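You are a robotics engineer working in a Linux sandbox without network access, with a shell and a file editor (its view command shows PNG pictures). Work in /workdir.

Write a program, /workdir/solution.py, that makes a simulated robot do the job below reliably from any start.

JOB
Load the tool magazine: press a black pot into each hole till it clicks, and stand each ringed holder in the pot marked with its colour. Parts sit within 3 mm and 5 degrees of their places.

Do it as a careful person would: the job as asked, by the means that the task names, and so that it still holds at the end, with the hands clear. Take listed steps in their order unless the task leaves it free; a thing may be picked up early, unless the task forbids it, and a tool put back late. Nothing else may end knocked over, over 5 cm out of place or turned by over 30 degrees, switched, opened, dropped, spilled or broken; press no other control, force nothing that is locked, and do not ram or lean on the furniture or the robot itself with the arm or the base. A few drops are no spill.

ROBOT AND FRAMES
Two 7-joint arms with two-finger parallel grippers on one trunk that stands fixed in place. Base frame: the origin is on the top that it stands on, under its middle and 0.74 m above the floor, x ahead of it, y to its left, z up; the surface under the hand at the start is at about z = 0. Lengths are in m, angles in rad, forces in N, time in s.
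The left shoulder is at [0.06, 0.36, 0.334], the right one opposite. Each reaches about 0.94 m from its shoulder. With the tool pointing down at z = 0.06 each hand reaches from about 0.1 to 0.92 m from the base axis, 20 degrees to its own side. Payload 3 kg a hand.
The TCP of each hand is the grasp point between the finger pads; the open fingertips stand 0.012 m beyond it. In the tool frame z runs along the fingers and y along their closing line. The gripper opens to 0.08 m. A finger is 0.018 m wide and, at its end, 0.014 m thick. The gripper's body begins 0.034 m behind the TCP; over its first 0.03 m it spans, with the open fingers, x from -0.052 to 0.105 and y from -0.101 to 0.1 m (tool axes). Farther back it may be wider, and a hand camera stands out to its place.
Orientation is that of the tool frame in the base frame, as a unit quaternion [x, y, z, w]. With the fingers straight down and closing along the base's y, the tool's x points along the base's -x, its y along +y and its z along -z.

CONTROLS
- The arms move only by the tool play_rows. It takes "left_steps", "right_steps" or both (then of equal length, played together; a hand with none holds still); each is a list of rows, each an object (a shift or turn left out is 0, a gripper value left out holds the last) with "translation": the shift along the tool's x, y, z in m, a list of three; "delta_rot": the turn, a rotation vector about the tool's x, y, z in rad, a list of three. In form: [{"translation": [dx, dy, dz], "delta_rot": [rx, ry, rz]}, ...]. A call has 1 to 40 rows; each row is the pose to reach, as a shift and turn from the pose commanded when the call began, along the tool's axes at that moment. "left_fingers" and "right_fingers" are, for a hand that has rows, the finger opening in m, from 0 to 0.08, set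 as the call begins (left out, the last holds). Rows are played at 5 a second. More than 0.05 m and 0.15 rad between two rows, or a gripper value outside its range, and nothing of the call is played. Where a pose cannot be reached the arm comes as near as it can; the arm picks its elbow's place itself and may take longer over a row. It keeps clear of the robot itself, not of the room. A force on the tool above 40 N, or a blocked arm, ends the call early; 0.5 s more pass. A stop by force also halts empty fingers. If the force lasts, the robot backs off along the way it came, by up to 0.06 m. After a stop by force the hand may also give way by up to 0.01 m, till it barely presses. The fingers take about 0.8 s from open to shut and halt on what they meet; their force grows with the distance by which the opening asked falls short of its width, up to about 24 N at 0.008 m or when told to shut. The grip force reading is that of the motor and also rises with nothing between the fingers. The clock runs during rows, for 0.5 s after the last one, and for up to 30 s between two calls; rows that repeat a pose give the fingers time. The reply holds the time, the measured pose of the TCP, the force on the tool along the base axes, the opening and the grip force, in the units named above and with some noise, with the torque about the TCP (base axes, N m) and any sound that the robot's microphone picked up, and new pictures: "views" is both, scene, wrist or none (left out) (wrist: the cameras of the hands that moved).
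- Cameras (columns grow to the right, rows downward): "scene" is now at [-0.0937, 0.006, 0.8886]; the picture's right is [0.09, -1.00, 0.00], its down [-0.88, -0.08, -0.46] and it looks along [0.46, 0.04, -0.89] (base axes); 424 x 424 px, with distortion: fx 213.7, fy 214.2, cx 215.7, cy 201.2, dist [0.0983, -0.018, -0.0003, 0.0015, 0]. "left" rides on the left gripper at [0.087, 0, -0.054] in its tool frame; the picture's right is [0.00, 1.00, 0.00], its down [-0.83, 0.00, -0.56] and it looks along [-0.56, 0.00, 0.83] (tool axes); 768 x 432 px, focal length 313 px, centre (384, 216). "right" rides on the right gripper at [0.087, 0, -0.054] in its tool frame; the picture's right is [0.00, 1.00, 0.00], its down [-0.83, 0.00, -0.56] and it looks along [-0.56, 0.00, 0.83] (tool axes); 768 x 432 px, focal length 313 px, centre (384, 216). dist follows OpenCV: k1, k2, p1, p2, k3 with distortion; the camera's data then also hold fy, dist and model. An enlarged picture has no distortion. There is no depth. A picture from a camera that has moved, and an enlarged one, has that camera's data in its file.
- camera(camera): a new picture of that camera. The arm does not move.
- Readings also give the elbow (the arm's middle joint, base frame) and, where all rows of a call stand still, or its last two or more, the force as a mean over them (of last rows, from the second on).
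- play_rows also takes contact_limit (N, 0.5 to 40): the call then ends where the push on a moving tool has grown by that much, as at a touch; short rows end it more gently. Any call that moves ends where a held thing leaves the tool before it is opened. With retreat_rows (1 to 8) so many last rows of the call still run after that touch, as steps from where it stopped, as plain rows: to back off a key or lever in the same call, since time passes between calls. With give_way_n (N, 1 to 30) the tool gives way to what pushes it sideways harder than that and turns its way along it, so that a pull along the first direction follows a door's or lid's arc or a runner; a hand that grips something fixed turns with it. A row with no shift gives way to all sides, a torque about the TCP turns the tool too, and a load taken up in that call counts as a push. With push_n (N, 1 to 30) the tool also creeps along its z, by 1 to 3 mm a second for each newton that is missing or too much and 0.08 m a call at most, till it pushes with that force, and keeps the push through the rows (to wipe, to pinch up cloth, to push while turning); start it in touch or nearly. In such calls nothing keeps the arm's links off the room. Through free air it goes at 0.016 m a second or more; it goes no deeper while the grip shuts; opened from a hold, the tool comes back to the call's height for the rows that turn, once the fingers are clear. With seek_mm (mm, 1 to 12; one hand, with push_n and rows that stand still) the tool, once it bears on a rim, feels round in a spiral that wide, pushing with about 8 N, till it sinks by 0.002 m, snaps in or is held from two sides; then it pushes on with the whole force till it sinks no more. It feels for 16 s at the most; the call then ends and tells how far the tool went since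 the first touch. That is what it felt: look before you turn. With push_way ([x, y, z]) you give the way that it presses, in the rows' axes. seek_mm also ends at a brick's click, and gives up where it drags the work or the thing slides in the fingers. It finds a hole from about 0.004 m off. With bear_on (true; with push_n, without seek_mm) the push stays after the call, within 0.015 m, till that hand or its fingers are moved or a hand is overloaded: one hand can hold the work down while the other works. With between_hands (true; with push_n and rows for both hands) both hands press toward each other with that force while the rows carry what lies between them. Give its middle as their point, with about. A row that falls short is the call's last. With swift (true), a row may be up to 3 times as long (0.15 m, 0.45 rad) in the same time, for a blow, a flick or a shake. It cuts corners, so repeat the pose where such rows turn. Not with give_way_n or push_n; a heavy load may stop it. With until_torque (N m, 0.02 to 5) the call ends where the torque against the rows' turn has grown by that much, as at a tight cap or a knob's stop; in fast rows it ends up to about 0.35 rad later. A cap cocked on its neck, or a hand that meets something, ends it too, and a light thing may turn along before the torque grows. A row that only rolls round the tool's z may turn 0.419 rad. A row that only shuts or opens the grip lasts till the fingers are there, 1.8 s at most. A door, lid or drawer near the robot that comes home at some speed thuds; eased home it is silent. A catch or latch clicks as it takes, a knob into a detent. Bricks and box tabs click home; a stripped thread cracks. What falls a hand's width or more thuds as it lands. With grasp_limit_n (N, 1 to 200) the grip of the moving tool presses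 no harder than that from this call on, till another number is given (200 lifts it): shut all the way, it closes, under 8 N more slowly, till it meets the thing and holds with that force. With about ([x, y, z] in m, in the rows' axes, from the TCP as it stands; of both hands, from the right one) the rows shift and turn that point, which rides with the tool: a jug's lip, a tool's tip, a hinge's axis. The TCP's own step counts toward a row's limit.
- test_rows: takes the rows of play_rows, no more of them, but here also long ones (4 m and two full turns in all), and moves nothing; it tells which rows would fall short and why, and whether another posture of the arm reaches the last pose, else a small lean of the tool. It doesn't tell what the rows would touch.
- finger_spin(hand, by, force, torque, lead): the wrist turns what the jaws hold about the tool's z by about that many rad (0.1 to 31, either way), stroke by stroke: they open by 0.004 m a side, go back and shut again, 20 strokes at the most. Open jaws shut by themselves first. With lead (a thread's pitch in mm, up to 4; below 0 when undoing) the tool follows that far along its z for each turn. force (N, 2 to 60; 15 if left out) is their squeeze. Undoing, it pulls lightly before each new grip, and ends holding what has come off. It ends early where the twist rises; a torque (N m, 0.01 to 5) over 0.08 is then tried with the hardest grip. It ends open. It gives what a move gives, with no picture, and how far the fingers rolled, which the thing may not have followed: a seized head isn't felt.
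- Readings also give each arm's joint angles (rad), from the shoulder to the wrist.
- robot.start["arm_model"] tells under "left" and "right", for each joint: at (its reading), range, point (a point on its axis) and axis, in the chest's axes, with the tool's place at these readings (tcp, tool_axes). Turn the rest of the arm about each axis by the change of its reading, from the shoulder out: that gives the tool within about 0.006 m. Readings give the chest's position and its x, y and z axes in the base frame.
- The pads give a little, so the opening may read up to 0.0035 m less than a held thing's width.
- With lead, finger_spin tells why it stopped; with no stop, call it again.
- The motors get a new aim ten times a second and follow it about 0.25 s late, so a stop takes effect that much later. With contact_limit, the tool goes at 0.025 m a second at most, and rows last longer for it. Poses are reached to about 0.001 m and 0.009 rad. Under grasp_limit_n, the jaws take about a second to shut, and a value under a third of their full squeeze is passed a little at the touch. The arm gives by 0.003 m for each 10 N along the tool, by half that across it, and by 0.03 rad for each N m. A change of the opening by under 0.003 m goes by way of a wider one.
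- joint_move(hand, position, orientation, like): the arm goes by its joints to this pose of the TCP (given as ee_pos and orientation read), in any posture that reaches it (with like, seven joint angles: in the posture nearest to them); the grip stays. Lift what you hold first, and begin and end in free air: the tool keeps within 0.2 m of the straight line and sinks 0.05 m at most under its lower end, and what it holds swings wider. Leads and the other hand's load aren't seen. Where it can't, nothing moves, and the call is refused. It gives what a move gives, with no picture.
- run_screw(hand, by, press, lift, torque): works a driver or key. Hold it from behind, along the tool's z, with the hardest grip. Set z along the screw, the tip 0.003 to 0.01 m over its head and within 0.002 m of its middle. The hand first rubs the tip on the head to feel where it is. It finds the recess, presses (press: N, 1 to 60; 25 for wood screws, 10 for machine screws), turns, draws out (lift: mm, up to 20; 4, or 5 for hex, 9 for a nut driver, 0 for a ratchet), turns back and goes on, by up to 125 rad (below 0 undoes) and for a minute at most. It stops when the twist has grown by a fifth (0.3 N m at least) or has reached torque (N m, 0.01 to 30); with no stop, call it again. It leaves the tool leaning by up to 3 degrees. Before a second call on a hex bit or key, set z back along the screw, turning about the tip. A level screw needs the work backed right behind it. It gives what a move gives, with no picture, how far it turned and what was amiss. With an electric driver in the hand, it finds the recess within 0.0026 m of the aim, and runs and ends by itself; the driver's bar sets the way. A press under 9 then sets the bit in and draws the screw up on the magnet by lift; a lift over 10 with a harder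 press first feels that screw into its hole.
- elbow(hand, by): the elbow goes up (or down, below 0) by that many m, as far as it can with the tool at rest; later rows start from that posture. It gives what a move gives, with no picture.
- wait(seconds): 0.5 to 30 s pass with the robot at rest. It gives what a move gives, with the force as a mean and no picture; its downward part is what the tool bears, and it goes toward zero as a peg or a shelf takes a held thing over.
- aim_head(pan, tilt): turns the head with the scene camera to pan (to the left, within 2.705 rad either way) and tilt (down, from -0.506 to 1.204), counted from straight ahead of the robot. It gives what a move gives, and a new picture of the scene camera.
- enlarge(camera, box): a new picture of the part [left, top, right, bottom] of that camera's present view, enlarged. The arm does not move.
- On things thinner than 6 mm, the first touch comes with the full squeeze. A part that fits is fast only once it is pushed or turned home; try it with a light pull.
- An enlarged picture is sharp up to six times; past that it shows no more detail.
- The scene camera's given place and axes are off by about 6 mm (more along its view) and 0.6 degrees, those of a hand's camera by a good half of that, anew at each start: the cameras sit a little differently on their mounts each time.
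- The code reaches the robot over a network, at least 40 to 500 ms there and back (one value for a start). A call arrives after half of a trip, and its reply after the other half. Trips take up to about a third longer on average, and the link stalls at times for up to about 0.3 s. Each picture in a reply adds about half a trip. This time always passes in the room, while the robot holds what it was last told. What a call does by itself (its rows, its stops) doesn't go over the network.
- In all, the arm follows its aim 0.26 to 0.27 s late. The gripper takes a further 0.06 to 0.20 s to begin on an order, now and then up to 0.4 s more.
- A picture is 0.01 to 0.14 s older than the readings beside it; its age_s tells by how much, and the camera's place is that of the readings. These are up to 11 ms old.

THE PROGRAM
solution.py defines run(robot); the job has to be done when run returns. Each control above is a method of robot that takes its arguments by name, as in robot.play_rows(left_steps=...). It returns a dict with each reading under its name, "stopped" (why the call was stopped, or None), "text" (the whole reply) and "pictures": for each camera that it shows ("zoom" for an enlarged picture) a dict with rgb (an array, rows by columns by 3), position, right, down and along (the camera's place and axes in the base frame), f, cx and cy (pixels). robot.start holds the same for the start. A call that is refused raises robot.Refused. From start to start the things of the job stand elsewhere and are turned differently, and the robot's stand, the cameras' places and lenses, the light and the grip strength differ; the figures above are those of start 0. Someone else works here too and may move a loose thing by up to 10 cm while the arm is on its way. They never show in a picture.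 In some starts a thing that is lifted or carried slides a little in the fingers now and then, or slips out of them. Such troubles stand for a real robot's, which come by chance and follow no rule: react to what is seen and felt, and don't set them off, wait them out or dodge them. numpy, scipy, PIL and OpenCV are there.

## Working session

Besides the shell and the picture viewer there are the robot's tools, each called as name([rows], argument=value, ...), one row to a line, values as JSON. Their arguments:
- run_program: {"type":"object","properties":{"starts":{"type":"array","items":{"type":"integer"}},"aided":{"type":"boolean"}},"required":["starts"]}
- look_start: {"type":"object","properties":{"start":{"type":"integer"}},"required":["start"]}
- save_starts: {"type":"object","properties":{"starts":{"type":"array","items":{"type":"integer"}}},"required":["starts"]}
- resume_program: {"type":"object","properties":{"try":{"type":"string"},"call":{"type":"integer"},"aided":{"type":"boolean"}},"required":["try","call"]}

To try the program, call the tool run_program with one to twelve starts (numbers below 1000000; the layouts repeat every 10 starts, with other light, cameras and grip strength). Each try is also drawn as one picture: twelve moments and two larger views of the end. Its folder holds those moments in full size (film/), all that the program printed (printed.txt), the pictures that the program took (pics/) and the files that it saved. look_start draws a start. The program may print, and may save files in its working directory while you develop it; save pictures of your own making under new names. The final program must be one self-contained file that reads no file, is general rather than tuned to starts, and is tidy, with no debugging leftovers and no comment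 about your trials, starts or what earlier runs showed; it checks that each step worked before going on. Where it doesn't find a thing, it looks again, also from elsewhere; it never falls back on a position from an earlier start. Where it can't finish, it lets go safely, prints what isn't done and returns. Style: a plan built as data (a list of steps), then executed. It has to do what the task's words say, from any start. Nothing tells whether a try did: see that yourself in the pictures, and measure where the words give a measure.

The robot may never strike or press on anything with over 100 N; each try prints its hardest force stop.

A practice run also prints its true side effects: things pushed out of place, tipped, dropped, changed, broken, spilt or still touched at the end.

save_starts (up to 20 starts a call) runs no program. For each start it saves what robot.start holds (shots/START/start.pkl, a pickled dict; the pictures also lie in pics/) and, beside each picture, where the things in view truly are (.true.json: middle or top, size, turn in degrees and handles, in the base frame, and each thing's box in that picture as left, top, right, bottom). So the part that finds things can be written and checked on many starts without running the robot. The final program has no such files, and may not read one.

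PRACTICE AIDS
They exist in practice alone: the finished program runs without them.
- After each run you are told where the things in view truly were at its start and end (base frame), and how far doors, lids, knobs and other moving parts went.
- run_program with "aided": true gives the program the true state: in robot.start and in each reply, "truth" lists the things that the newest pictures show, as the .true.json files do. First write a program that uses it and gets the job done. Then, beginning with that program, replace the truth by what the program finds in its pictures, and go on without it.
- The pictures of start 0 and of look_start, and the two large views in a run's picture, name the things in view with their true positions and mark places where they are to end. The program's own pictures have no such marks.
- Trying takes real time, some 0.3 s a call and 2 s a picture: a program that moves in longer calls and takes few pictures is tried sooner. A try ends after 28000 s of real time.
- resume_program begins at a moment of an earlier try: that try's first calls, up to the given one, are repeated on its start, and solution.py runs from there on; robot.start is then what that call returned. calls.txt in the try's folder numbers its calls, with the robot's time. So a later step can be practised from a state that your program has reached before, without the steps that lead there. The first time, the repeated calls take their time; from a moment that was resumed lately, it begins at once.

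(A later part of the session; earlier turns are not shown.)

```bash
cd /workdir && cat src/c_view.py src/d_parts.py
```

```text
# ---------------------------------------------------------------------------- pictures

PAINTS = np.array([(205, 50, 45), (85, 205, 190), (240, 215, 40), (130, 60, 165), (55, 160, 65),
                   (240, 130, 35), (45, 80, 195), (235, 165, 190), (225, 222, 216)], np.float32)
DISC_GREY = np.array([0.347, 0.353, 0.372], np.float32)  # against white
CELL = 0.004  # of maps of the table
Flat = namedtuple("Flat", "colours seen camera")  # the colours of those cells that are seen


class Camera:
    """What has been learnt about a hand camera: its mounting error and how it shows the paints."""

    def __init__(self):
        self.mount = np.zeros(7)  # shift, turn and change of focal length
        self.paints = PAINTS
        self.dim_white = PAINTS[-1]  # white as told by a dark grey, which is never overexposed


class View:
    """One picture of a hand camera."""

    def __init__(self, picture, camera, pose, opening):
        self.rgb, self.camera = picture["rgb"].astype(np.float32), camera
        left, _, right = np.linalg.svd(np.stack([picture[k] for k in ("right", "down", "along")], 1))
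        self.given = Pose(np.array(picture["position"], float), left @ right), picture["f"]
        self.centre = np.array([picture["cx"], picture["cy"]]) - 0.5
        self.remount(camera.mount)
        hidden = np.zeros(self.rgb.shape[:2], np.uint8)
        for middle, half in list(zip(*hand_boxes(opening)))[-6:]:
            fill_hull(hidden, self.project(pose.at + (middle + (half + 0.0012) * CORNERS) @ pose.axes.T), 1)
        self.clear = 1 - hidden.astype(np.float32)

    def remount(self, mount):
        (at, axes), focal = self.given
        self.at, self.axes, self.focal = at + axes @ mount[:3], axes @ turn(mount[3:6]), focal * (1 + mount[6])

    def project(self, points):
        local = (points - self.at) @ self.axes
        return np.clip(self.centre + self.focal * local[..., :2] / np.maximum(local[..., 2:], 0.005), -9e3, 9e3)

    def scale(self, point):
        """Pixels for a metre at this point."""
        return self.focal / np.maximum((point - self.at) @ self.axes[:, 2], 0.02)

    def shows(self, points):
        return sample(self.clear, self.project(points)) > 0.99

    def flattened(self, z):
        """The picture laid out on the table grid at a height."""
        pixels = self.project(table_grid(z))
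        seen = sample(self.clear, pixels) > 0.99
        return Flat(sample(cv2.GaussianBlur(self.rgb, (0, 0), 0.8), pixels)[seen], seen, self.camera)

    def hide(self, part):
        for rims in section_rims(part):
            fill_hull(self.clear, self.project(rims), 0)


def fill_hull(image, pixels, value):
    cv2.fillConvexPoly(image, cv2.convexHull(np.round(pixels * 8).astype(np.int32)), value, shift=3)


def sample(image, pixels):
    """The image's values at these pixels; 0 outside it."""
    grid = np.asarray(pixels, np.float32)
    if not grid.size:
        return np.zeros(pixels.shape[:-1] + image.shape[2:], np.float32)
    grid = grid if grid.ndim == 3 else grid.reshape(1, -1, 2)
    return cv2.remap(image, grid, None, cv2.INTER_LINEAR).reshape(pixels.shape[:-1] + image.shape[2:])


def table_grid(z, cell=CELL):
    """Points on a level plane over all that the arms can reach; rows run along x, columns along y."""
    x, y = np.meshgrid(np.arange(0.08, 0.86, cell), np.arange(-0.70, 0.80, cell), indexing="ij")
    return np.stack([x, y, np.full_like(x, z)], -1)


def ramp(value, zero, one):
    return np.clip((value - zero) / (one - zero), 0, 1)


def tint(rgb, white):
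    """A colour's offset from grey, whatever its brightness, and its brightness against white."""
    balanced = rgb / white + np.float32(0.03)
    return balanced / balanced.sum(-1, keepdims=True) - np.float32(1 / 3), balanced.max(-1)


def hue_likeness(hue, paint, faintest):
    """From 0 to 1, how much hues are that of a paint, at no less than a share of its strength."""
    strength = hue @ paint / (paint @ paint)
    off_hue = norm(hue - strength[..., None] * paint) / (0.03 + np.maximum(strength, 0) * norm(paint))
    return ramp(strength, faintest, faintest + 0.2) * ramp(off_hue, 0.32, 0.22)


def likeness(rgb, shape, camera, glare=False):
    """From 0 to 1, how much colours look like a pot, or like the paint of this holder's ring.

    With glare, the paint may be washed out where the picture is overexposed.
    """
    if shape is POT:
        hue, light = tint(rgb, camera.dim_white)
        return ramp(light, 0.9, 0.2) * ramp(norm(hue), 0.06, 0.035)
    hue, light = tint(rgb, camera.paints[-1])
    if shape.name == "white":
        colourfulness = np.minimum(norm(hue), norm(tint(rgb, camera.dim_white)[0]))
        return ramp(light, 0.42, 0.8) * ramp(colourfulness, 0.045, 0.03)
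    paint, paint_light = tint(camera.paints[COLOURS.index(shape.name)], camera.paints[-1])
    pale_enough = ramp(norm(hue), 0.19, 0.15) if shape.name == "pink" else 1.0
    faintest = 0.55 - 0.43 * glare * ramp(rgb.max(-1), 200, 250)
    return hue_likeness(hue, paint, faintest) * pale_enough * ramp(light / paint_light, 0.35, 0.5)


class Scan:
    """The edges on short lines across a picture: for each half pixel, where exactly one is and how strong.

    rating(slope, inside, outside) rates a place from the change of colour and the colours on both sides.
    """

    def __init__(self, view, pixels, normals, reach, rating):
        steps = np.arange(-np.ceil(reach) - 2.5, np.ceil(reach) + 2.6, 0.5)
        lines = pixels[:, None] + steps[:, None] * normals[:, None]
        aside = normals[:, None, ::-1] * (1, -1)
        colours = sum(sample(view.rgb, lines + k * aside) for k in (-1, 0, 1)) / 3
        slope = 2 * gaussian_filter1d(colours, 1.8, axis=1, order=1)
        clear, size = sample(view.clear, lines) > 0.99, norm(slope)
        before, here, after = size[:, 4:-6], size[:, 5:-5], size[:, 6:-4]
        crest = (here >= before) & (here > after) & clear[:, :-10] & clear[:, 10:]
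        self.strengths = crest * rating(slope[:, 5:-5], colours[:, :-10], colours[:, 10:])
        self.offsets = steps[5:-5] + crest * 0.25 * (after - before) / np.maximum(2 * here - before - after, 1e-6)

    def nearest(self, expected, within):
        """On each line, the offset and strength of the best edge near an expected offset."""
        best = (self.strengths * np.exp(-((self.offsets - np.c_[expected]) / within) ** 2)).argmax(1)
        return self.offsets[np.arange(len(best)), best], self.strengths[np.arange(len(best)), best]

    def support(self, expected, within):
        """For rows of expected offsets, how well each is backed by an edge, from 0 to 1."""
        clearness = ramp(self.strengths, 0.4, 2.5).astype(np.float32)
        spread = cv2.blur(cv2.dilate(clearness, np.ones((1, 2 * round(2 * within) + 1))), (2 * round(within) + 1, 1))
        columns = np.round(2 * expected).astype(int) + spread.shape[1] // 2 + 1
        return np.pad(spread, ((0, 0), (1, 1)))[np.arange(len(spread)), np.clip(columns, 0, spread.shape[1] + 1)]


def edge_normals(view, points, tangents, outward):
    """The pixels of edge points and the unit normals there, turned to the outward side."""
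    pixels = view.project(points)
    normals = unit(view.project(points + 1e-4 * tangents) - pixels)[:, ::-1] * (1, -1)
    flip = ((view.project(points + 1e-4 * outward) - pixels) * normals).sum(1) < 0
    return pixels, np.where(flip[:, None], -normals, normals)


def is_hidden(view, points, parts):
    """Which of the points lie behind one of the parts."""
    cover = np.zeros(view.clear.shape, np.uint8)
    for part in parts:
        if (part.middle - view.at) @ view.axes[:, 2] > 0.02:
            for rims in section_rims(part):
                fill_hull(cover, view.project(rims), 255)
    return sample(cv2.dilate(cover, np.ones((5, 5))), view.project(points)) > 0


def section_rims(part):
    """For each section of the part, points on its lower and upper rim."""
    circle = level(around(24)) @ turn(swing(UP, part.axis)).T
    return [np.vstack([part.point(low) + first * circle, part.point(high) + last * circle])
            for low, high, first, last in part.shape.sections]


# ---------------------------------------------------------------------------- finding the magazine

def spot_magazine(view, cell=0.002):
    """Search a picture for the circle of colour dots; gives the magazine roughly, or None."""
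    grid = table_grid(DISC_TOP, cell)
    flat = sample(view.rgb * view.clear[..., None], view.project(grid))
    radius = np.hypot(*np.mgrid[-10:11, -10:11]) * cell

    def mean_and_spread(zone):
        kernel = (zone / zone.sum()).astype(np.float32)
        mean = cv2.filter2D(flat, -1, kernel)
        return mean, np.sqrt(np.maximum(cv2.filter2D(flat ** 2, -1, kernel) - mean ** 2, 0).sum(2))

    inner, inner_spread = mean_and_spread(radius < DOT_RADIUS - 0.004)
    outer, outer_spread = mean_and_spread((radius > DOT_RADIUS + 0.003) & (radius < DOT_RADIUS + 0.007))
    dotness = norm(inner - outer) / (15 + 2 * inner_spread + outer_spread) * (inner.max(2) > outer.max(2))
    peaks = np.argwhere((dotness == cv2.dilate(dotness, np.ones((9, 9)))) & (dotness > 0.7))
    dots, nearby = grid[tuple(peaks.T)], cv2.dilate(dotness, np.ones((3, 3)))
    spacing = 2 * DOT_CIRCLE * np.sin(np.pi / len(COLOURS))
    best, best_score = None, 4.5
    for a, b in product(dots, dots):
        if abs(norm(a - b) - spacing) < 0.005:
            centre = (a + b) / 2 + np.cross(UP, unit(b - a)) * DOT_CIRCLE * np.cos(np.pi / len(COLOURS))
            found = Magazine(centre, np.arctan2(*(a - centre)[1::-1]))
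            score = np.minimum(sample(nearby, ((found.dots() - grid[0, 0]) / cell)[:, 1::-1]), 1.0).sum()
            if score > best_score:
                best, best_score = found, score
    if best is None:
        return None
    hues = tint(sample(inner, ((best.dots() - grid[0, 0]) / cell)[:, 1::-1]), view.camera.paints[-1])[0]
    paints = tint(view.camera.paints, view.camera.paints[-1])[0]
    first = np.argmin([np.minimum(norm(np.roll(hues, -k, 0) - paints), 0.2).sum() for k in range(len(COLOURS))])
    return Magazine(best.centre, wrap(best.heading + around(len(COLOURS))[first]))


def mark_edges():
    """Edge points of the dots and rim marks in the magazine's frame, their outward normals and their colours."""
    spokes, arc = level(around(20)), level(np.linspace(-0.17, 0.17, 6))
    points, normals = [[DOT_CIRCLE, 0, 0] + DOT_RADIUS * spokes, MARK_INSIDE * arc], [spokes, -arc]
    for sign in (-1, 1):
        points.append(np.outer(MARK_INSIDE + np.array([0.0035, 0.005, 0.0065]), level(sign * MARK_ANGLE)))
        normals.append(np.tile(level(sign * (MARK_ANGLE + np.pi / 2)), (3, 1)))
    points, normals = np.vstack(points) + UP * DOT_RISE, np.vstack(normals)
    turns = turn(around(len(COLOURS))[:, None] * UP)
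    return (np.vstack([points @ t.T for t in turns]), np.vstack([normals @ t.T for t in turns]),
            np.repeat(COLOURS, len(points)))


def fit_magazine(views, magazine, parts=(), calibrate=False):
    """Fit the magazine, and with calibrate also the camera's mount, to the edges of its colour marks.

    Gives the magazine, the number of edge points that agree with it and the number that should be in sight.
    """
    camera = views[0].camera
    points, outward, names = mark_edges()
    start = np.r_[magazine.centre, magazine.heading, camera.mount if calibrate else []]
    doubt = np.array([0.02, 0.02, 0.001, 0.1] + calibrate * ([0.004] * 3 + [0.008] * 3 + [0.005]))
    state = start

    def errors(state):
        placed, rows = state[:3] + points @ turn(UP * state[3]).T, []
        for view, chosen, found, normals in matches:
            if calibrate:
                view.remount(state[4:])
            rows.append(((view.project(placed[chosen]) - found) * normals).sum(1))
        return np.concatenate([*rows, (state - start) / doubt])

    for reach in (0.008, 0.004, 0.002):
        axes, matches, in_sight = turn(UP * state[3]), [], 0
        placed, out = state[:3] + points @ axes.T, outward @ axes.T
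        for view in views:
            pixels, normals = edge_normals(view, placed, np.cross(UP, out), out)
            wide = np.abs(((view.project(placed - 0.008 * out) - pixels) * normals).sum(1)) > 4
            seen = wide & view.shows(placed + 0.004 * out) & view.shows(placed - 0.004 * out)
            seen &= ~is_hidden(view, placed, parts)
            in_sight += seen.sum()
            for name in np.unique(names[seen]):
                chosen = np.flatnonzero(seen & (names == name))
                width = max(2.5, reach * view.scale(placed[chosen[0]]))
                scan = Scan(view, pixels[chosen], normals[chosen], width, paint_edge(HOLDERS[name], camera))
                offsets, strengths = scan.nearest(0, width)
                found, good = pixels[chosen] + offsets[:, None] * normals[chosen], strengths > 0.7
                matches.append((view, chosen[good], found[good], normals[chosen[good]]))
        fit = least_squares(errors, state, loss="soft_l1", f_scale=0.5, x_scale=1e-3, max_nfev=15)
        state = fit.x
    agree = (np.abs(errors(state)[:-len(state)]) < 1.5).sum()
    if calibrate:
        camera.mount = state[4:]
    return Magazine(state[:3], state[3]), agree, in_sight


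def paint_edge(shape, camera):
    """Rates edges that have this holder's paint on their inner side only."""
    return lambda slope, inside, outside: (norm(slope) / 3 * likeness(inside, shape, camera, glare=True)
                                           * (1 - 0.9 * likeness(outside, shape, camera)))


def learn_paints(views, magazines):
    """Note how the camera shows the magazine's dots and its disc."""
    def colours(spots):
        inside = 0.005 * level(around(8))
        return np.median(np.hstack([sample(view.rgb, view.project(spots(magazine)[:, None] + inside))
                                    for view, magazine in zip(views, magazines)]), axis=1)

    camera = views[0].camera
    white = np.median(colours(Magazine.webs), axis=0) / DISC_GREY
    camera.paints, camera.dim_white = colours(Magazine.dots), white * min(1.0, 255 / white.max())


# ---------------------------------------------------------------------------- finding pots and holders

PAINT, BORE, NOSE, STEEL = range(4)  # kinds of edges
EDGE_WEIGHTS = np.array([1.0, 1.0, 0.7, 0.25])
RING = 2  # which section of a holder is painted

SURE, LIKELY = 0.62, 0.48  # shares of a part's edges that are where they should be

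# seen: the number of edge points in sight.
Sighting = namedtuple("Sighting", "part sureness seen")


def crossed_by(section, eye, points):
    """In a part's frame: whether the lines of sight to the points cross a section, and whether before them."""
    low, high, first, last = section
    rays = points - eye + 1e-9
    span = np.sort((np.array([low, high]) - eye[2]) / rays[:, 2:], 1)
    share = np.clip(-(rays[:, :2] @ eye[:2]) / (rays[:, :2] ** 2).sum(1), *span.T)
    nearest = eye + share[:, None] * rays
    return norm(nearest[:, :2]) < np.interp(nearest[:, 2], (low, high), (first, last)) + 0.0008, share < 0.998


def outline(part, view):
    """Points on the part's visible edges, in its own frame, with their tangents, outward sides and kinds."""
    eye = (view.at - part.foot) @ turn(swing(UP, part.axis))
    facing, away = np.arctan2(eye[1], eye[0]), norm(eye[:2]) + 1e-6
    spokes, edges = level(facing + around(24)), []
    kinds = (PAINT, PAINT) if part.shape is POT else (STEEL, STEEL, PAINT, NOSE, NOSE)
    for index, (low, high, first, last) in enumerate(part.shape.sections):
        taper = (last - first) / (high - low)
        graze = (first + taper * (eye[2] - low)) / away
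        front = np.cos(around(24)) > graze
        points, tangents = [], []
        for height, radius, face_seen in ((low, first, eye[2] < low), (high, last, eye[2] > high)):
            rim = spokes[front != face_seen][::1 if radius > 0.013 else 3]
            if radius > 0.013 or height == high:
                chamfer = 0.0013 if height == 0 or index > RING + 1 else 0.0005 * (index < RING)
                points.append((radius - chamfer) * rim + UP * height)
                tangents.append(np.cross(UP, rim) * (1 if (height == high) == face_seen else -1))
        for sign in (-1, 1) if abs(graze) < 1 else ():
            spoke = level(facing + sign * np.arccos(graze))
            rise = np.arange(0.002, high - low - 0.001, 0.003)[:, None]
            points.append((first + taper * rise) * spoke + UP * (low + rise))
            tangents.append(np.tile(sign * (UP + taper * spoke), (len(rise), 1)))
        points, tangents = np.vstack(points), np.vstack(tangents)
        free = np.ones(len(points), bool)
        for other, section in enumerate(part.shape.sections):
            if other != index:
                crossed, before = crossed_by(section, eye, points)
                free &= ~(crossed & (before | (kinds[other] == kinds[index])))
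        edges.append((points[free], tangents[free], np.full(free.sum(), kinds[index])))
    if part.shape is POT and eye[2] - POT_TOP > 0.3 * away:
        edges.append((BORE_RADIUS * spokes + UP * (POT_TOP - 0.001), np.cross(spokes, UP), np.full(24, BORE)))
    return [np.concatenate(column) for column in zip(*edges)]


def edge_rating(kind, shape, camera):
    """Rates how much a place looks like this kind of edge of the shape; a clear one is above 1."""
    def contrast(slope, inside, outside):
        return norm(slope) / (1.5 + 0.02 * (inside.mean(-1) + outside.mean(-1)))

    def dark_inside(slope, inside, outside):
        return contrast(slope, inside, outside) * np.where(slope.sum(-1) > 0, 1, 0.4)

    def pot(slope, inside, outside):
        return dark_inside(slope, inside, outside) * ramp(likeness(inside, POT, camera), -0.1, 0.3)

    def bore(slope, inside, outside):
        return contrast(slope, inside, outside) * (slope.sum(-1) < 0) * ramp(likeness(inside, POT, camera), 0, 0.2)

    return (pot if shape is POT else paint_edge(shape, camera), bore, dark_inside, contrast)[kind]


def nudged(part, state):
    """The part with its middle shifted by the first three numbers and its axis tilted by the last two."""
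    axis = turn(swing(UP, part.axis)) @ unit(np.r_[state[3:], 1])
    return Part(part.shape, part.middle + state[:3] - part.shape.middle * axis, axis)


def scan_outline(part, view, doubt, others):
    """Scan across the part's edges; yields each kind with its scan, its shift for a nudge and the picture's scale."""
    local, tangents, kinds = outline(part, view)
    axes = turn(swing(UP, part.axis))
    points = part.foot + local @ axes.T
    seen = view.shows(points) & ~is_hidden(view, points, others)
    tangents = tangents @ axes.T
    pixels, normals = edge_normals(view, points, tangents, np.cross(tangents, unit(view.at - points)))
    motions = [*np.eye(3), np.cross(axes[:, 1], points - part.middle), np.cross(-axes[:, 0], points - part.middle)]
    slope = np.stack([((view.project(points + 1e-5 * motion) - pixels) * normals).sum(1) for motion in motions], 1) / 1e-5
    for kind in np.unique(kinds[seen]):
        rows = seen & (kinds == kind)
        reach = min(2 + 1.5 * norm(slope[rows] @ doubt).max(), 60)
        scan = Scan(view, pixels[rows], normals[rows], reach, edge_rating(kind, part.shape, view.camera))
        yield kind, scan, slope[rows], view.scale(part.middle)


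def fit_part(views, guess, reach=0.005, tilt_doubt=0.04, others=(), play=np.zeros((1, 5))):
    """Fit a part to its edges in the pictures.

    The guess is good to about reach and tilt_doubt; play holds rows of further nudges that it may have had.
    """
    views = [view for view in views
             if norm(view.at - guess.middle) < 0.6 and view.shows(guess.middle + 0.012 * CORNERS).any()]
    spread = np.diag(np.r_[np.broadcast_to(reach, 3), tilt_doubt, tilt_doubt] ** 2) + play.T @ play
    doubt, firmness = np.linalg.cholesky(spread), np.linalg.inv(spread)
    scans = [scan for view in views for scan in scan_outline(guess, view, doubt, others)]
    if not scans:
        return Sighting(guess, 0.0, 0)
    random, best = np.random.default_rng(0), np.zeros((1, 5))
    for share in (0.8, 0.4, 0.2, 0.1):
        states = best[np.arange(500) % len(best)] + share * random.normal(size=(500, 5)) @ doubt.T
        slack = share * (0.25 * doubt[:3].max() + 0.008 * np.abs(doubt[3:]).max())
        score = sum(EDGE_WEIGHTS[kind] * scan.support(states @ slope.T, 0.5 + slack * scale).sum(1)
                    for kind, scan, slope, scale in scans)
        best = states[np.argsort((states @ firmness * states).sum(1) - score)[:12]]
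    part, centre = nudged(guess, best[0]), best[0]
    scans = [scan for view in views for scan in scan_outline(part, view, doubt / 4, others)]
    state = np.zeros(5)
    for _ in range(6):
        matrix, vector = firmness, -firmness @ centre
        fits, seen = np.zeros(4), np.zeros(4)
        for kind, scan, slope, scale in scans:
            noise = 0.6 + 0.0004 * scale
            offsets, strengths = scan.nearest(slope @ state, 1.5 * noise)
            miss, clearness = (offsets - slope @ state) / noise, ramp(strengths, 0.5, 1.5)
            weights = EDGE_WEIGHTS[kind] * clearness / (noise * (1.5 + miss ** 2)) ** 2
            matrix, vector = matrix + slope.T * weights @ slope, vector + slope.T @ (weights * offsets)
            fits[kind] += clearness[np.abs(miss) < 1].sum()
            seen[kind] += len(miss)
        state = np.linalg.solve(matrix, vector)
    sureness = min(fits @ EDGE_WEIGHTS / (seen @ EDGE_WEIGHTS + 5), 0.3 + fits[PAINT] / (seen[PAINT] + 2))
    return Sighting(nudged(part, state), sureness, seen[:STEEL].sum())


def fit_load(view, load, pose, swivel):
    """Fit a part in the fingers, which may have slid down, and swivelled by about so much between the pads."""
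    closing, pads = pose.axes[:, 1], pose.at + PAD_AHEAD * pose.axes[:, 2]
    from_above, options = load.axis[2] < -0.9, []
    for drop, angle in product((0.0, 0.005, 0.011), (0.0, -2.5 * swivel, 2.5 * swivel)[:1 + 2 * (swivel > 0.05)]):
        axes = turn(angle * closing) @ pose.axes
        guess = load.carried_to(Pose(pads - PAD_AHEAD * axes[:, 2] - drop * UP, axes))
        tilt = (np.cross(closing, guess.axis) @ turn(swing(UP, guess.axis)))[:2]
        play = np.array([np.r_[0.003 * UP, 0, 0], np.r_[0.001 * closing, 0, 0],
                         swivel * np.r_[np.cross(closing, guess.middle - pads), tilt]])
        sighting = fit_part([view], guess, *((0.0001, 0.003) if from_above else (0.002, 0.02)), play=play)
        options.append((sighting.sureness - 3 * drop - 0.2 * abs(angle), sighting))
    return max(options, key=lambda option: option[0])[1]


def disc_kernel(outer, inner=-1.0):
    half = int(outer / CELL)
    radius = np.hypot(*np.mgrid[-half:half + 1, -half:half + 1]) * CELL
    return ((radius > inner) & (radius <= outer)).astype(np.uint8)


def zone_mean(image, zone):
    return cv2.filter2D(image.astype(np.float32), -1, (zone / zone.sum()).astype(np.float32))


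def consensus(flats, rating):
    """For each cell of the table grid, the mean rating of its colour in the pictures that show it."""
    total, count = np.zeros((2, *flats[0].seen.shape), np.float32)
    for colours, seen, camera in flats:
        total[seen] += rating(colours, camera)
        count += seen
    return total / (count + 0.3)


def blobs(layers, shape):
    """Places where the pictures agree on a small patch of the shape's colour, the clearest first."""
    responses = []
    for flats in layers.values():
        alike = consensus(flats, lambda rgb, camera: likeness(rgb, shape, camera))
        response = zone_mean(alike, disc_kernel(0.021)) - zone_mean(alike, disc_kernel(0.04, 0.029))
        goes_on = cv2.dilate(zone_mean(alike, disc_kernel(0.013)), disc_kernel(0.044, 0.038))
        responses.append(response if shape is POT else response * (1 - 0.85 * goes_on))
    best, heights = np.max(responses, 0), np.array(list(layers))[np.argmax(responses, 0)]
    peaks = (best == cv2.dilate(best, disc_kernel(0.02))) & (best > 0.02)
    order = np.argsort(-best[peaks])
    return (table_grid(0.0)[peaks] + np.outer(heights[peaks], UP))[order]


def resting(shape, middle, axis):
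    """The part with its middle here, raised if it would sink into the table."""
    part = Part(shape, middle - shape.middle * axis, axis)
    return part._replace(foot=part.foot - UP * min(part.skin()[:, 2].min(), 0))


def best_of(sightings):
    return max(sightings, key=lambda sighting: sighting.sureness)


def fit_standing(views, shape, spot, others):
    """Fit a part that stands, or nearly so, to a patch of its colour."""
    first = fit_part(views, resting(shape, spot - 0.003 * UP, UP), (0.004, 0.004, 0.008), 0.08, others)
    return first if first.sureness < 0.35 else fit_part(views, resting(shape, first.part.middle, first.part.axis), 0.003, 0.05, others)


def fit_fallen(views, shape, spot, others):
    """Fit a part that may lie any way to a patch of its colour."""
    nearest = sorted((view for view in views if view.shows(spot + 0.01 * CORNERS).all()), key=lambda view: norm(view.at - spot))
    tilts = ((0.6, 8), (1.3, 12), (2.1, 8), (np.pi, 1)) if shape is POT else ((0.5, 8), (1.0, 12), (1.6, 16), (2.1, 12))
    axes = np.vstack([np.sin(tilt) * level(around(count)) + np.cos(tilt) * UP for tilt, count in tilts])
    rough = [fit_part(nearest[:3], resting(shape, spot - 0.012 * UP, axis), (0.006, 0.006, 0.01), 0.16, others) for axis in axes]
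    rough.sort(key=lambda sighting: -sighting.sureness)
    better = best_of(fit_part(views, sighting.part, 0.005, 0.1, others) for sighting in rough[:4])
    return fit_part(views, better.part, 0.003, 0.05, others)


def find_parts(views, shapes, known, is_free):
    """Search the pictures for one more part of each of the shapes, besides those known."""
    if not shapes:
        return []
    layers = {z: [view.flattened(z) for view in views] for z in (0.025, 0.035, 0.046, 0.058, 0.07, 0.082)}
    spots = {shape.name: blobs(layers, shape) for shape in set(shapes)}
    shapes, found = list(shapes), []
    for fit, enough, patience in ((fit_standing, SURE, 6), (fit_any_way, 0.56, 6)):
        for shape in dict.fromkeys(shapes):
            misses = 0
            for spot in spots[shape.name]:
                others = [part for part in known + found if norm(part.middle - spot) < 0.2]
                if shape in shapes and misses < patience and is_free(spot, shape) and not is_taken(spot, others, 0.006):
                    sighting = fit(views, shape, spot, others)
                    if sighting.sureness > enough and not is_taken(sighting.part.middle, others, 0.012):
                        found.append(sighting.part)
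                        shapes.remove(shape)
                    else:
                        misses += 1
    return found


def fit_any_way(views, shape, spot, others):
    standing, fallen = fit_standing(views, shape, spot, others), fit_fallen(views, shape, spot, others)
    return standing if standing.sureness > fallen.sureness - 0.03 else fallen


def is_taken(spot, parts, within):
    return any(part.distance(spot) < within for part in parts)
```

```bash
cd /workdir && cat src/e_scene.py src/f_plan.py hooks.py; cat lg.sh lr.sh; cat dv.py
```

```text
# ---------------------------------------------------------------------------- what is on the table

BOARD_WIDTH, BOARD_DEPTH, BOARD_HEIGHT = 0.42, 0.152, 0.263
RACK_HEIGHT, CLUTTER_HEIGHT = 0.022, 0.04


def find_board(pale):
    """The middle of the instruction board's foot and its axes, from a map of pale colours."""
    best, best_score = None, 0.3
    cells = np.moveaxis(np.mgrid[-25:26, -62:63], 0, -1) * CELL
    for heading in np.linspace(-0.3, 0.3, 21):
        ahead, aside = np.moveaxis(cells @ turn(UP * heading)[:2, :2], -1, 0)
        foot = (ahead < 0) & (ahead > -0.02) & (np.abs(aside) < BOARD_WIDTH / 2)
        beside = (np.abs(ahead) < 0.02) & (np.abs(aside) < BOARD_WIDTH / 2 + 0.03) & ~foot
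        score = zone_mean(pale, foot) - 1.5 * zone_mean(pale, beside)
        if score.max() > best_score:
            best, best_score = Pose(table_grid(0.0).reshape(-1, 3)[score.argmax()], turn(UP * heading)), score.max()
    return best


class Scene:
    """Where everything is believed to be."""

    def __init__(self):
        self.magazine = self.board = None
        self.bare = self.edge = None  # how much bare table there is round each cell; the table's outline
        self.fixtures = np.zeros((0, 3))  # points on the board, the rack and whatever else is in the way
        self.loose = []
        self.loaded = set()  # (shape, hole) of what is in its place
        self.mirages = []  # parts that were not there at a closer look
        self.failed_grips = []  # poses in which the hand did not get hold of a part

    def parts(self, without=None):
        return [part for part in self.loose if part is not without] + [self.magazine.seated(*it) for it in self.loaded]

    def neighbours(self, part):
        return [other for other in self.parts() if 0.03 < norm((other.middle - part.middle)[:2]) < 0.2]

    def obstacles(self, without=None):
        magazine = [self.magazine.skin()] if self.magazine else []
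        return np.vstack([self.fixtures, *magazine, *(part.skin() for part in self.parts(without))])

    def map_table(self, views):
        """Find the bare table, the instruction board and the large coloured things that stand about."""
        flats, grid = [view.flattened(0.003) for view in views], table_grid(0.0)
        round_magazine = np.abs(norm(grid - self.magazine.centre) - 0.22) < 0.06
        table_hues = {}
        for camera in {flat.camera for flat in flats}:
            hues = tint(np.vstack([flat.colours[round_magazine[flat.seen]] for flat in flats if flat.camera is camera]),
                        camera.dim_white)[0]
            table_hues[camera] = np.median(hues[norm(hues) > 0.04], axis=0)

        def bare(rgb, camera):
            return hue_likeness(tint(rgb, camera.dim_white)[0], table_hues[camera], 0.45)

        def coloured(rgb, camera):
            return ramp(norm(tint(rgb, camera.dim_white)[0]), 0.05, 0.07) * (1 - bare(rgb, camera))

        def blue(rgb, camera):
            return coloured(rgb, camera) * (tint(rgb, camera.dim_white)[0].argmax(-1) == 2)

        def pale(rgb, camera):
            hue, light = tint(rgb, camera.paints[-1])
            return ramp(light, 0.5, 0.65) * ramp(norm(hue), 0.1, 0.07) * (1 - bare(rgb, camera))

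        def patches(rating):
            found = (consensus(flats, rating) > 0.35).astype(np.uint8)
            found = cv2.morphologyEx(found, cv2.MORPH_OPEN, disc_kernel(0.01))
            _, labels, stats, _ = cv2.connectedComponentsWithStats(found)
            large = ((stats[labels, cv2.CC_STAT_AREA] * CELL ** 2 > 0.005) & (found > 0)).astype(np.uint8)
            return cv2.morphologyEx(large, cv2.MORPH_CLOSE, disc_kernel(0.03)) > 0

        self.bare = cv2.distanceTransform(cv2.medianBlur((consensus(flats, bare) > 0.15).astype(np.uint8), 5),
                                          cv2.DIST_L2, 3) * CELL
        self.edge = cv2.convexHull(grid[self.bare > 0.015][:, :2].astype(np.float32))
        rack, clutter = patches(blue), patches(lambda rgb, camera: coloured(rgb, camera) - blue(rgb, camera))
        heights = np.where(rack, RACK_HEIGHT, CLUTTER_HEIGHT * clutter)
        tops = (grid + heights[..., None] * UP)[::2, ::2]
        self.fixtures, self.board = tops[tops[..., 2] > 0], find_board(consensus(flats, pale))
        if self.board:
            face = [(-BOARD_DEPTH * up, BOARD_WIDTH * aside, BOARD_HEIGHT * up)
                    for up, aside in product(np.linspace(0, 1, 20), np.linspace(-0.52, 0.52, 28))]
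            self.fixtures = np.vstack([self.fixtures, self.board.at + np.array(face) @ self.board.axes.T])

    def may_hold(self, spot, shape):
        """Whether a patch of the shape's colour is on the table, and is no mark on the magazine or the board."""
        if cv2.pointPolygonTest(self.edge, spot[:2], True) < -0.04:
            return False
        if self.board:
            ahead, aside, up = (spot - self.board.at) @ self.board.axes
            if ahead < -up * BOARD_DEPTH / BOARD_HEIGHT + 0.005 and abs(aside) < BOARD_WIDTH / 2:
                return False
        if sum(part.shape is shape and norm(part.middle - spot) < 0.02 for part in self.mirages) > 2:
            return False
        offset = spot - self.magazine.centre
        if norm(offset[:2]) < DISC_RADIUS and offset[2] < 0.01:
            return False
        if shape is POT:
            return True
        hole = COLOURS.index(shape.name)
        marks = np.array([self.magazine.dots()[hole], self.magazine.spots(MARK_INSIDE + 0.005)[hole]])
        return norm(marks - spot).min() > 0.016

    def free_spots(self, arm, near, room):
        """A few bare places well within the arm's reach with so much room round them, the nearest first."""
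        spots = table_grid(0.0)[self.bare > room]
        spots = spots[np.abs(norm((spots - arm.shoulder)[:, :2]) - 0.5) < 0.14]
        spots = spots[norm((spots - self.magazine.centre)[:, :2]) > DISC_RADIUS + room]
        for part in self.loose:
            if norm(part.middle - near) > 0.001:
                spots = spots[part.distance(spots + 0.03 * UP) > room]
        chosen = []
        while len(spots) and len(chosen) < 4:
            chosen.append(spots[norm(spots - near).argmin()])
            spots = spots[norm(spots - chosen[-1]) > 0.06]
        return chosen

    def refit_magazine(self, views, also=()):
        """Measure the magazine where it was last seen; tells whether it is still there."""
        magazine, agree, in_sight = fit_magazine(views, self.magazine, [*self.parts(), *also])
        if agree < 0.3 * in_sight - 3:
            return False
        if agree > 25:
            self.magazine = magazine._replace(centre=np.r_[magazine.centre[:2], DISC_TOP])
        return True

    def update(self, views, held):
        """Bring the loose parts up to date with the pictures; gives the shapes that are still missing."""
        if not self.refit_magazine(views):
            self.magazine = next(filter(None, map(spot_magazine, reversed(views))), self.magazine)
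            self.refit_magazine(views)
        sightings = [fit_part(views, part, 0.003, others=self.neighbours(part)) for part in self.loose]
        self.loose = [part if seen < 50 else now for part, (now, sureness, seen) in zip(self.loose, sightings)
                      if seen < 50 or sureness > LIKELY]
        self.loose += find_parts(views, self.missing(held), self.parts(), self.may_hold)
        self.loaded |= {(part.shape, COLOURS.index(part.shape.name)) for part in self.loose if self.is_home(part)}
        self.loose = [squared(part) for part in self.loose if not self.is_home(part)]
        return self.missing(held)

    def is_seated(self, part, hole):
        offset = part.middle - self.magazine.seated(part.shape, hole).middle
        return norm(offset[:2]) < 0.003 and abs(offset[2]) < 0.005 and part.tilt < np.radians(5)

    def is_home(self, part):
        """Whether this is a holder that stands in its own pot."""
        return any(COLOURS[hole] == part.shape.name and self.is_seated(part, hole) for _, hole in self.loaded)

    def missing(self, held):
        wanted = Counter([POT] * len(COLOURS) + list(HOLDERS.values()))
        return list((wanted - Counter(part.shape for part in self.parts() + held)).elements())


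def squared(part):
    """A part that seems to stand is taken to stand quite upright."""
    return resting(part.shape, part.middle, UP) if part.tilt < 0.1 else part


# ---------------------------------------------------------------------------- planning moves

LOOK_HEIGHT = 0.2  # of the hand, when it looks at a part and when it travels empty
CARRY_HEIGHT = 0.072  # of a carried part's lowest point, where nothing is in its way
HOVER = 0.034  # of a part over its place, before it is set in
FINGER_ROOM = 0.016  # how much wider than a part the fingers open
LEAST_GAP, GOOD_GAP = 0.003, 0.015

# way_out: the direction in which the hand comes and goes.
Stance = namedtuple("Stance", "pose way_out heading cost")
# hole: None on the table; onward: the grips, one of which must be possible there to get the part further.
Place = namedtuple("Place", "part hole onward")


def held_with(shape, grip):
    """The part in the tool frame."""
    axis = np.array([np.sin(grip.lean), 0.0, -np.cos(grip.lean)])
    return Part(shape, PAD_AHEAD * UP - grip.height * axis, axis)


def pose_holding(load, part, like):
    """The tool's pose that puts its load where the part is, turned as little as possible from these axes."""
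    axes = turn(swing(like @ load.axis, part.axis)) @ like
    return Pose(part.foot - axes @ load.foot, axes)


def backed_off(pose, way_out):
    return shifted(pose, way_out * max(LOOK_HEIGHT - pose.at[2], 0) / way_out[2])


def stances(arm, load, part, opening, points):
    """All ways for the open hand to come to the part, hold it like this load and leave."""
    first = pose_holding(load, part, TOOL_DOWN).axes
    poses = [pose_holding(load, part, spin @ first) for spin in turn(np.outer(around(36), part.axis))]
    ways = [unit(part.axis * max(part.axis[2], 0) - 0.35 * pose.axes[:, 2]) for pose in poses]
    options = [(pose, way, GOOD_GAP) for pose, way in zip(poses, ways) if way[2] > 0.6]
    if part.tilt < 0.1 and load.axis[2] < -0.9:
        points = points[points[:, 2] > max(poses[0].at[2] - 0.0135, part.foot[2] + 0.018)]
    for stage in (lambda pose, way: pose, backed_off, lambda pose, way: shifted(pose, CARRY_HEIGHT * UP),
                  *(lambda pose, way, out=out: shifted(pose, out * way) for out in (0.015, 0.035, 0.06, 0.09))):
        if options:
            gaps = arm.gaps([stage(pose, way) for pose, way, _ in options], opening, points)
            options = [(pose, way, min(gap, least)) for (pose, way, least), gap in zip(options, gaps) if gap > LEAST_GAP]
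    return [Stance(pose, way, arm.attitude(pose)[2], GOOD_GAP / gap - 1 + 3 * abs(pose.axes[2, 1]))
            for pose, way, gap in options]


def grip_stances(arm, part, grip, points):
    return stances(arm, held_with(part.shape, grip), part, grip.width + FINGER_ROOM, points)


def places(scene, arm, part, hole, points):
    """Where a part may be put, the best first: its seat, or else somewhere to take it up in a better grip."""
    shape, seat = part.shape, scene.magazine.seated(part.shape, hole)
    others = [it for it in scene.loose if it is not part]
    if arm.misses < 2 and not is_taken(seat.point(0.03), others, 0.02):
        yield Place(seat, hole, None)
    final = [grip for grip in shape.grips
             if seats_with(held_with(shape, grip)) and grip_stances(arm, seat, grip, points)]
    for other, colour in enumerate(COLOURS) if final and shape is not POT and arm.misses < 2 else ():
        spare = scene.magazine.seated(shape, other)
        empty = (HOLDERS[colour], other) not in scene.loaded and not is_taken(spare.middle, scene.loose, 0.025)
        if other != hole and (POT, other) in scene.loaded and empty:
            yield Place(spare, other, final)
    for spot in scene.free_spots(arm, part.middle, 0.04) if final or arm.load else ():
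        yield Place(Part(shape, spot, UP), None, final or None)
    righting = [grip for grip in shape.grips if 0.7 < grip.lean < 1.3 and grip.cost < AWKWARD]
    for spot in scene.free_spots(arm, part.middle, 0.075) if final and part.tilt > 0.5 else ():
        for heading in around(4) + arm.bearing(spot):
            lying = resting(shape, spot, unit(level(heading) - UP * (0.17 if shape is POT else 0)))
            yield Place(lying, None, righting)


def seats_with(load):
    """Whether the fingers are far enough up a part for it to go home."""
    fingertips = np.array([[-0.009, 0, 0.012], [0.009, 0, 0.012]])
    return load.axis[2] < -0.1 and ((fingertips - load.foot) @ load.axis).min() > load.shape.sections[0][1] - 0.001


def deliveries(scene, arm, part, hole, loads, points):
    """The best place that the part can be put in as one of the loads, and the stances there for each load."""
    for place in places(scene, arm, part, hole, points):
        options = [stances(arm, load, place.part, width + FINGER_ROOM, points)
                   if place.hole is None or seats_with(load) else [] for load, width in loads]
        if any(options) and (place.onward is None or any(grip_stances(arm, place.part, grip, points) for grip in place.onward)):
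            return place, options
    return None, []


def plan_pick(scene, arm, part, hole, dearest):
    """The best grip and stance for taking up a part that is to go into the hole, or None."""
    points = scene.obstacles(without=part)
    picks = {grip: grip_stances(arm, part, grip, points) for grip in part.shape.grips if grip.cost < dearest}
    grips = [grip for grip in picks if picks[grip]]
    if not grips:
        return None
    _, puts = deliveries(scene, arm, part, hole, [(held_with(part.shape, grip), grip.width) for grip in grips], points)
    heading, options = arm.attitude(arm.aim)[2], []
    for grip, choices in zip(grips, puts):
        for pick in picks[grip] if choices else ():
            failures = sum(not differs(pick.pose, pose, 0.02, 0.5) for pose in scene.failed_grips)
            onward = min(put.cost + 0.4 * abs(put.heading - pick.heading) for put in choices)
            options.append((grip.cost + pick.cost + onward + 2 * failures + 0.1 * abs(pick.heading - heading), grip, pick))
    return min(options, key=lambda option: option[0])[1:] if options else None


def plan_lift(scene, part):
    """The shortest sideways shift after which the part can be lifted past what overhangs it."""
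    points = np.vstack([scene.magazine.skin(), *(other.skin() for other in scene.neighbours(part))])
    points = points[norm((points - part.middle)[:, :2]) < 0.15]
    if part.foot[2] < DISC_UNDERSIDE - 0.004:
        wanted = np.minimum(part.distance(points) - 0.002, 0.003)
        for length, heading in [(0, 0.0), *product((0.006, 0.015, 0.03, 0.05), around(12))]:
            slide = length * level(heading) + 0.001 * UP
            way = [slide / 2, *(slide + rise * UP for rise in np.arange(0, CARRY_HEIGHT, 0.006))]
            if all((part.distance(points - shift) > wanted).all() for shift in way):
                return slide
    return np.zeros(3)


def plan_route(arm, goal, opening, points):
    """The shortest of some routes to the goal that stays in reach and clear of everything, or None."""
    start, routes = arm.aim, []
    low, high = sorted((start.at[2], goal.at[2]))
    for z in (high, low, *(z for z in (high + 0.03, high + 0.07, high + 0.115, 0.3) if high < z <= 0.3)):
        first, last = at_height(start, z), at_height(goal, z)
        line = arm.between([first, last], 0.02)
        middle, aside = line[len(line) // 2], unit(np.cross(UP, last.at - first.at))
        home = np.array([0.52, 0.22 * arm.outward, z])
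        detours = [[], *([shifted(middle, by * aside)] for by in (-0.06, 0.06, -0.13, 0.13)),
                   *([Pose(at, start.axes), Pose(at, goal.axes)] for at in (middle.at, first.at, last.at, home))]
        for detour in detours:
            route = [start, first, *detour, last, goal]
            length = norm(np.diff(stacked(route)[0], axis=0)).sum()
            routes.append((length + 0.03 * len(detour) + 2 * abs(z - high), route))
    routes.sort(key=lambda option: option[0])
    for margin, (_, route) in product((0.012, 0.004), routes):
        gaps = arm.gaps([start, *arm.between(route, 0.015, 0.1)], opening, points, arm.load, spare=0.0)
        easing = 0.001 * (np.arange(len(gaps)) - 2)
        wanted = np.minimum(margin, np.minimum(max(gaps[0], 0.002) + easing, gaps[-1] + easing[::-1]))
        coming_into_reach = np.cumprod(gaps == -1) * (easing < 0.003) > 0
        if gaps[-1] > 0 and ((gaps >= wanted) | coming_into_reach).all():
            return [pose for before, pose in zip(route, route[1:-1]) if differs(pose, before) and differs(pose, goal)] + [goal]
    return None


def differs(pose, other, by=0.001, turned=0.01):
    return norm(pose.at - other.at) > by or norm(turn_of(pose.axes @ other.axes.T)) > turned



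import pickle, time, builtins
_log=open('log.txt','w')
def print(*a,**k):
    builtins.print(f'#{SPY.n if SPY else 0} t{SPY.t if SPY else 0}',*a,file=_log,flush=True)
    if a and isinstance(a[0],str) and a[0][:1].isupper() and not a[0][:3].isupper(): builtins.print(a[0][-110:])
SPY=None
np.set_printoptions(suppress=True,linewidth=200)
class Spy:
    def __init__(s,r): s.r=r; s.start=r.start; s.Refused=r.Refused; s.truth=r.start.get('truth'); s.n=0; s.t=0; s.off=None; s.job=None
    def nearest(s,part):
        if not s.truth: return None
        T=[(i,t) for i,t in enumerate(s.truth) if part.shape.name in t['name'].replace('-',' ').split()]
        if not T: return None
        i,t=min(T,key=lambda x:norm(part.point(x[1]['size'][2]/2)-x[1]['centre']))
        return i if part.shape is not POT or norm(part.point(.013)-t['centre'])<.03 else None
    def err(s,part):
        i=s.nearest(part)
        if i is None: return ''
        t=s.truth[i]; return f"err {((part.point(t['size'][2]/2)-t['centre'])*1000).round(1)} tilt {np.degrees(part.tilt):.1f}/{t['tilt']}"
    def play_rows(s,**k):
        side='left' if 'left_steps' in k else 'right'; arm=s.job.arms[side]
        held=s.nearest(arm.load.carried_to(arm.pose)) if arm.load else None
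        if held is None: s.off=None
        r=s.r.play_rows(**k); s.n+=1; s.t=r['time']; old=s.truth; s.truth=r.get('truth')
        P=Pose(np.array(r[side+'_ee_pos']),Rotation.from_quat(r[side+'_orientation']).as_matrix())
        builtins.print(s.n,side,*P.at.round(3),*r[side+'_elbow'],*r[side+'_joint angles'],file=_q,flush=True)
        if old and len(old)==len(s.truth):
          for i,(a,b) in enumerate(zip(old,s.truth)):
            if i==held:
                off=(np.array(b['centre'])-P.at)@P.axes
                if s.off is not None and norm(off-s.off)>0.002: print('SLID',b['name'],np.round((off-s.off)*1000),b['centre'],'tilt',b['tilt'],'op',r[side+'_opening'],'tcp',P.at.round(3))
                s.off=off
            elif norm(np.array(a['centre'])-b['centre'])>0.003: print('MOVED',b['name'],a['centre'],b['centre'],b['tilt'],'tcp',P.at.round(3))
        if r.get('heard') or r['stopped'] or 'push_n' in k: print('   ',r.get('heard'),(r['stopped'] or '')[:60],'seek'*('push_n' in k),'F',r[side+'_force'],'tcp',P.at.round(4))
        return r
    def elbow(s,hand,by):
        arm=s.job.arms[hand]; r=s.r.elbow(hand=hand,by=by); s.n+=1
        print('   ELBOW',arm.reply[hand+'_elbow'],r[hand+'_elbow'],'model',arm.solve([arm.pose])[1][0,3].round(3),'q',r[hand+'_joint angles'],'moved',((r[hand+'_ee_pos']-arm.pose.at)*1000).round(1),r['stopped'],round(r['time']-s.t,1))
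        return r
    def camera(s,camera):
        r=s.r.camera(camera=camera); s.n+=1; arm=s.job.arms[camera]
        d=dict(r['pictures'][camera]); d['truth']=r.get('truth'); d['pose']=tuple(arm.pose); d['opening']=arm.opening; d['side']=camera
        d['held']=arm.load and (arm.load.shape.name,arm.load.foot,arm.load.axis); d['gripped']=arm.load and tuple(arm.gripped[1:]); c=arm.camera; d['cam']=(c.mount,c.paints,c.dim_white)
        S=s.job.scene; d['mag']=S.magazine and tuple(S.magazine); d['loose']=[(p.shape.name,p.foot,p.axis) for p in S.loose]; d['loaded']=[(a.name,b) for a,b in S.loaded]
        cv2.imwrite(f'{s.n:04d}.png',d.pop('rgb')[...,::-1]); pickle.dump(d,open(f'{s.n:04d}.pkl','wb'))
        return r
def _wrap(cls,name,after):
    f=getattr(cls,name)
    def g(self,*a,**k):
        t=time.time(); r=f(self,*a,**k); after(self,r,a,time.time()-t); return r
    setattr(cls,name,g)
_last=[]
_fit=fit_part
def fit_part(*a,**k):
    r=_fit(*a,**k); _last[:]=(_last+[round(float(r.sureness),2)])[-2:]; return r
_fl=fit_load
_ll=[]
def fit_load(*a,**k):
    r=_fl(*a,**k); _ll.append(round(float(r.sureness),2)); return r
_q=open('q.txt','w')
_wrap(Job,'__init__',lambda j,r,a,t: setattr(SPY,'job',j))
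_wrap(Job,'choose',lambda j,r,a,t: print('CHOOSE',a[0].shape.name,a[0].hole,r[0].side,r[1].foot.round(3),'tilt',round(np.degrees(r[1].tilt)),'lean',round(np.degrees(r[2].lean)),'h',round(r[2].height,3),'head',round(r[3].heading,2),'cost',round(r[3].cost,1),f'{t:.1f}s'))
_wrap(Job,'measure',lambda j,r,a,t: print('   measure',r.foot.round(4),_last,SPY.err(r)))
_wrap(Job,'measure_load',lambda j,r,a,t: print('   load',(a[0].load.foot*1000).round(1),a[0].load.axis.round(3),[_ll.pop(0) for _ in range(len(_ll))],'op',a[0].opening,SPY.err(a[0].load.carried_to(a[0].pose))))
_wrap(Job,'line_up',lambda j,r,a,t: print('   lined',a[1].hole,a[1].part.foot.round(3),'tcp',r.at.round(4),'off',((a[0].pose.at-r.at)*1000).round(1),'q',np.round(a[0].reply[a[0].side+'_joint angles'],2)))
def _dump(s,r,a,t):
    print('UPDATE missing',[x.name for x in r],len(a[0]),'views',f'{t:.1f}s',[(p.shape.name,p.foot.round(3).tolist(),round(np.degrees(p.tilt))) for p in s.loose if p.tilt>0.1 or p.foot[2]>.012])
    pickle.dump((tuple(s.magazine),s.board and tuple(s.board),s.bare,s.edge,s.fixtures,[(p.shape.name,p.foot,p.axis) for p in s.loose],[(a.name,b) for a,b in s.loaded]),open(f'scene{SPY.n:04d}.pk','wb'))
_wrap(Scene,'update',_dump)
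_run=run
def run(robot):
    global SPY
    SPY=Spy(robot); _run(SPY)
#!/bin/bash
for r in "$@"; do echo "== $r"; grep -E "SLID|MOVED|Trying|Putting|Once|Stopping|UPDATE|ELBOW|thud|pop|40 N|passed" runs/$r/log.txt | cut -c1-200 | sed 's/-ringed holder//g; s/ in its pot//; s/till it clicks//' | head -${N:-30}; echo "seeks $(grep -c seek runs/$r/log.txt)"; done
#!/bin/bash
awk -v a=$2 -v b=$3 '{n=substr($1,2)+0; if(n>=a&&n<=b)print}' runs/$1/log.txt | sed 's/-ringed holder//g; s/ in its pot//; s/till it clicks//; s/stopped in row//; s/(left hand)://; s/(right hand)://; s/the force on the tool//; s/  */ /g' | cut -c1-190
import glob,pickle,time,sys,os,json
exec(''.join(open(f).read() for f in sorted(glob.glob('/workdir/src/*.py'))))
np.set_printoptions(suppress=True,linewidth=200)
def loadv(f,cam):
    d=pickle.load(open(f[:-4]+'.pkl','rb')); d['rgb']=cv2.imread(f[:-4]+'.png')[...,::-1]
    v=View(d,cam,Pose(*d['pose']),d['opening']); v.d=d; v.name=os.path.basename(f)[:-4]; return v
def calib(run,say=False):
    out={}
    for side in('left','right'):
        cam=Camera(); vs=[v for v in (loadv(f,cam) for f in sorted(glob.glob(run+'/*_cal.png'))) if v.d['side']==side]
        t=time.time(); ms=[spot_magazine(v) for v in vs]
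        learn_paints(vs,ms)
        vs+=[v for v in (loadv(f,cam) for f in sorted(glob.glob(run+'/*_survey.png'))) if v.d['side']==side]
        m,a,n=fit_magazine(vs,ms[0],calibrate=True)
        if say: print(run,side,(m.centre*1000).round(1),np.degrees(m.heading).round(2),vs[0].d['truth'][0]['centre'],a,n,(cam.mount*1000).round(1),round(time.time()-t,2))
        out[side]=(cam,m)
    return out
def ccalib(run):
    f=run+'/calib.pk'
    if not os.path.exists(f):
        C=calib(run); pickle.dump({s:(c.mount,(c.paints,c.dim_white),tuple(m)) for s,(c,m) in C.items()},open(f,'wb'))
    out={}
    for s,(a,b,m) in pickle.load(open(f,'rb')).items():
        c=Camera(); c.mount,(c.paints,c.dim_white)=a,b; out[s]=(c,Magazine(*m))
    return out
def views_of(run,pat):
    C=ccalib(run); out=[]
    for f in sorted(glob.glob(f'{run}/*{pat}*.png')):
        if not os.path.exists(f[:-4]+'.pkl'): continue
        side=pickle.load(open(f[:-4]+'.pkl','rb'))['side']; v=loadv(f,C[side][0]); v.mag=C[side][1]; v.side=side; out.append(v)
    return out
def tparts(truth):
    out=[]
    for t in truth[1:]:
        sh=POT if 'pot' in t['name'] else HOLDERS[t['name'].split('-')[0]]
        out.append((Part(sh,np.array(t['centre'])-UP*t['size'][2]/2,UP),t))
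    return out
def draw(v,part,size=200,reach=0.0015,txt=''):
    c=v.project(part.point(0.013 if part.shape is POT else 0.055)); r=v.scale(part.middle)*(0.04 if part.shape is POT else 0.07); k=size/(2*r)
    im=cv2.warpAffine(v.rgb[...,::-1].astype(np.uint8),np.array([[k,0,size/2-k*c[0]],[0,k,size/2-k*c[1]]]),(size,size),flags=cv2.INTER_CUBIC)
    if part.shape is POT: im=(255*(im/255.)**0.6).astype(np.uint8)
    local,tg,kinds=outline(part,v); P=v.project(part.foot+local@turn(swing(UP,part.axis)).T)
    for p,kd in zip(P,kinds):
        a=(p-c)*k+size/2; cv2.circle(im,tuple(np.round(a).astype(int)),1,[(0,255,0),(255,255,0),(0,0,255),(255,0,255)][kd],-1)
    cv2.putText(im,txt,(2,12),0,0.4,(0,255,255),1)
    return im
def sheet(ims,cols,f='v/m1.png'):
    ims=ims+[ims[0]*0]*(-len(ims)%cols); cv2.imwrite(f,np.vstack([np.hstack(ims[i:i+cols]) for i in range(0,len(ims),cols)]))

def hv(f):
    d=pickle.load(open(f[:-4]+'.pkl','rb')); c=Camera(); c.mount,c.paints,c.dim_white=d['cam']; v=loadv(f,c); v.pose=Pose(*d['pose'])
    v.held=d['held'] and Part(SH(d['held'][0]),*d['held'][1:]); v.loose=[Part(SH(a),b,c) for a,b,c in d['loose']]; v.mag=d['mag'] and Magazine(*d['mag']); return v
def SH(n): return POT if n=='pot' else HOLDERS[n]
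def terr(v,part):
    T=[t for t in v.d['truth'] or [] if part.shape.name in t['name'].replace('-',' ').split()]
    if not T: return None,None
    t=min(T,key=lambda t:norm(part.point(t['size'][2]/2)-t['centre'])); e=part.point(t['size'][2]/2)-t['centre']
    return (e,t['tilt']) if norm(e)<0.03 else (None,None)
class FakeRobot:
    def __init__(s,n=0): s.start=pickle.load(open(f'/workdir/shots/{n}/start.pkl','rb'))
def lscene(f):
    m,b,bare,edge,fx,loose,loaded=pickle.load(open(f,'rb')); S=Scene(); S.magazine=Magazine(*m); S.board=b and Pose(*b); S.bare,S.edge,S.fixtures=bare,edge,fx
    S.loose=[Part(SH(a),b,c) for a,b,c in loose]; S.loaded={(SH(a),b) for a,b in loaded}; return S
def state(R,n,sc=34):
    R='runs/'+R+'/'; v=hv(R+f'{n:04d}.png'); S=lscene(R+f'scene{sc:04d}.pk'); S.loose=v.loose; S.loaded={(SH(a),b) for a,b in v.d['loaded']}; S.magazine=v.mag
    arm=Arm(FakeRobot(),v.d['side']); arm.aim=v.pose; arm.load=v.held; return v,S,arm
```

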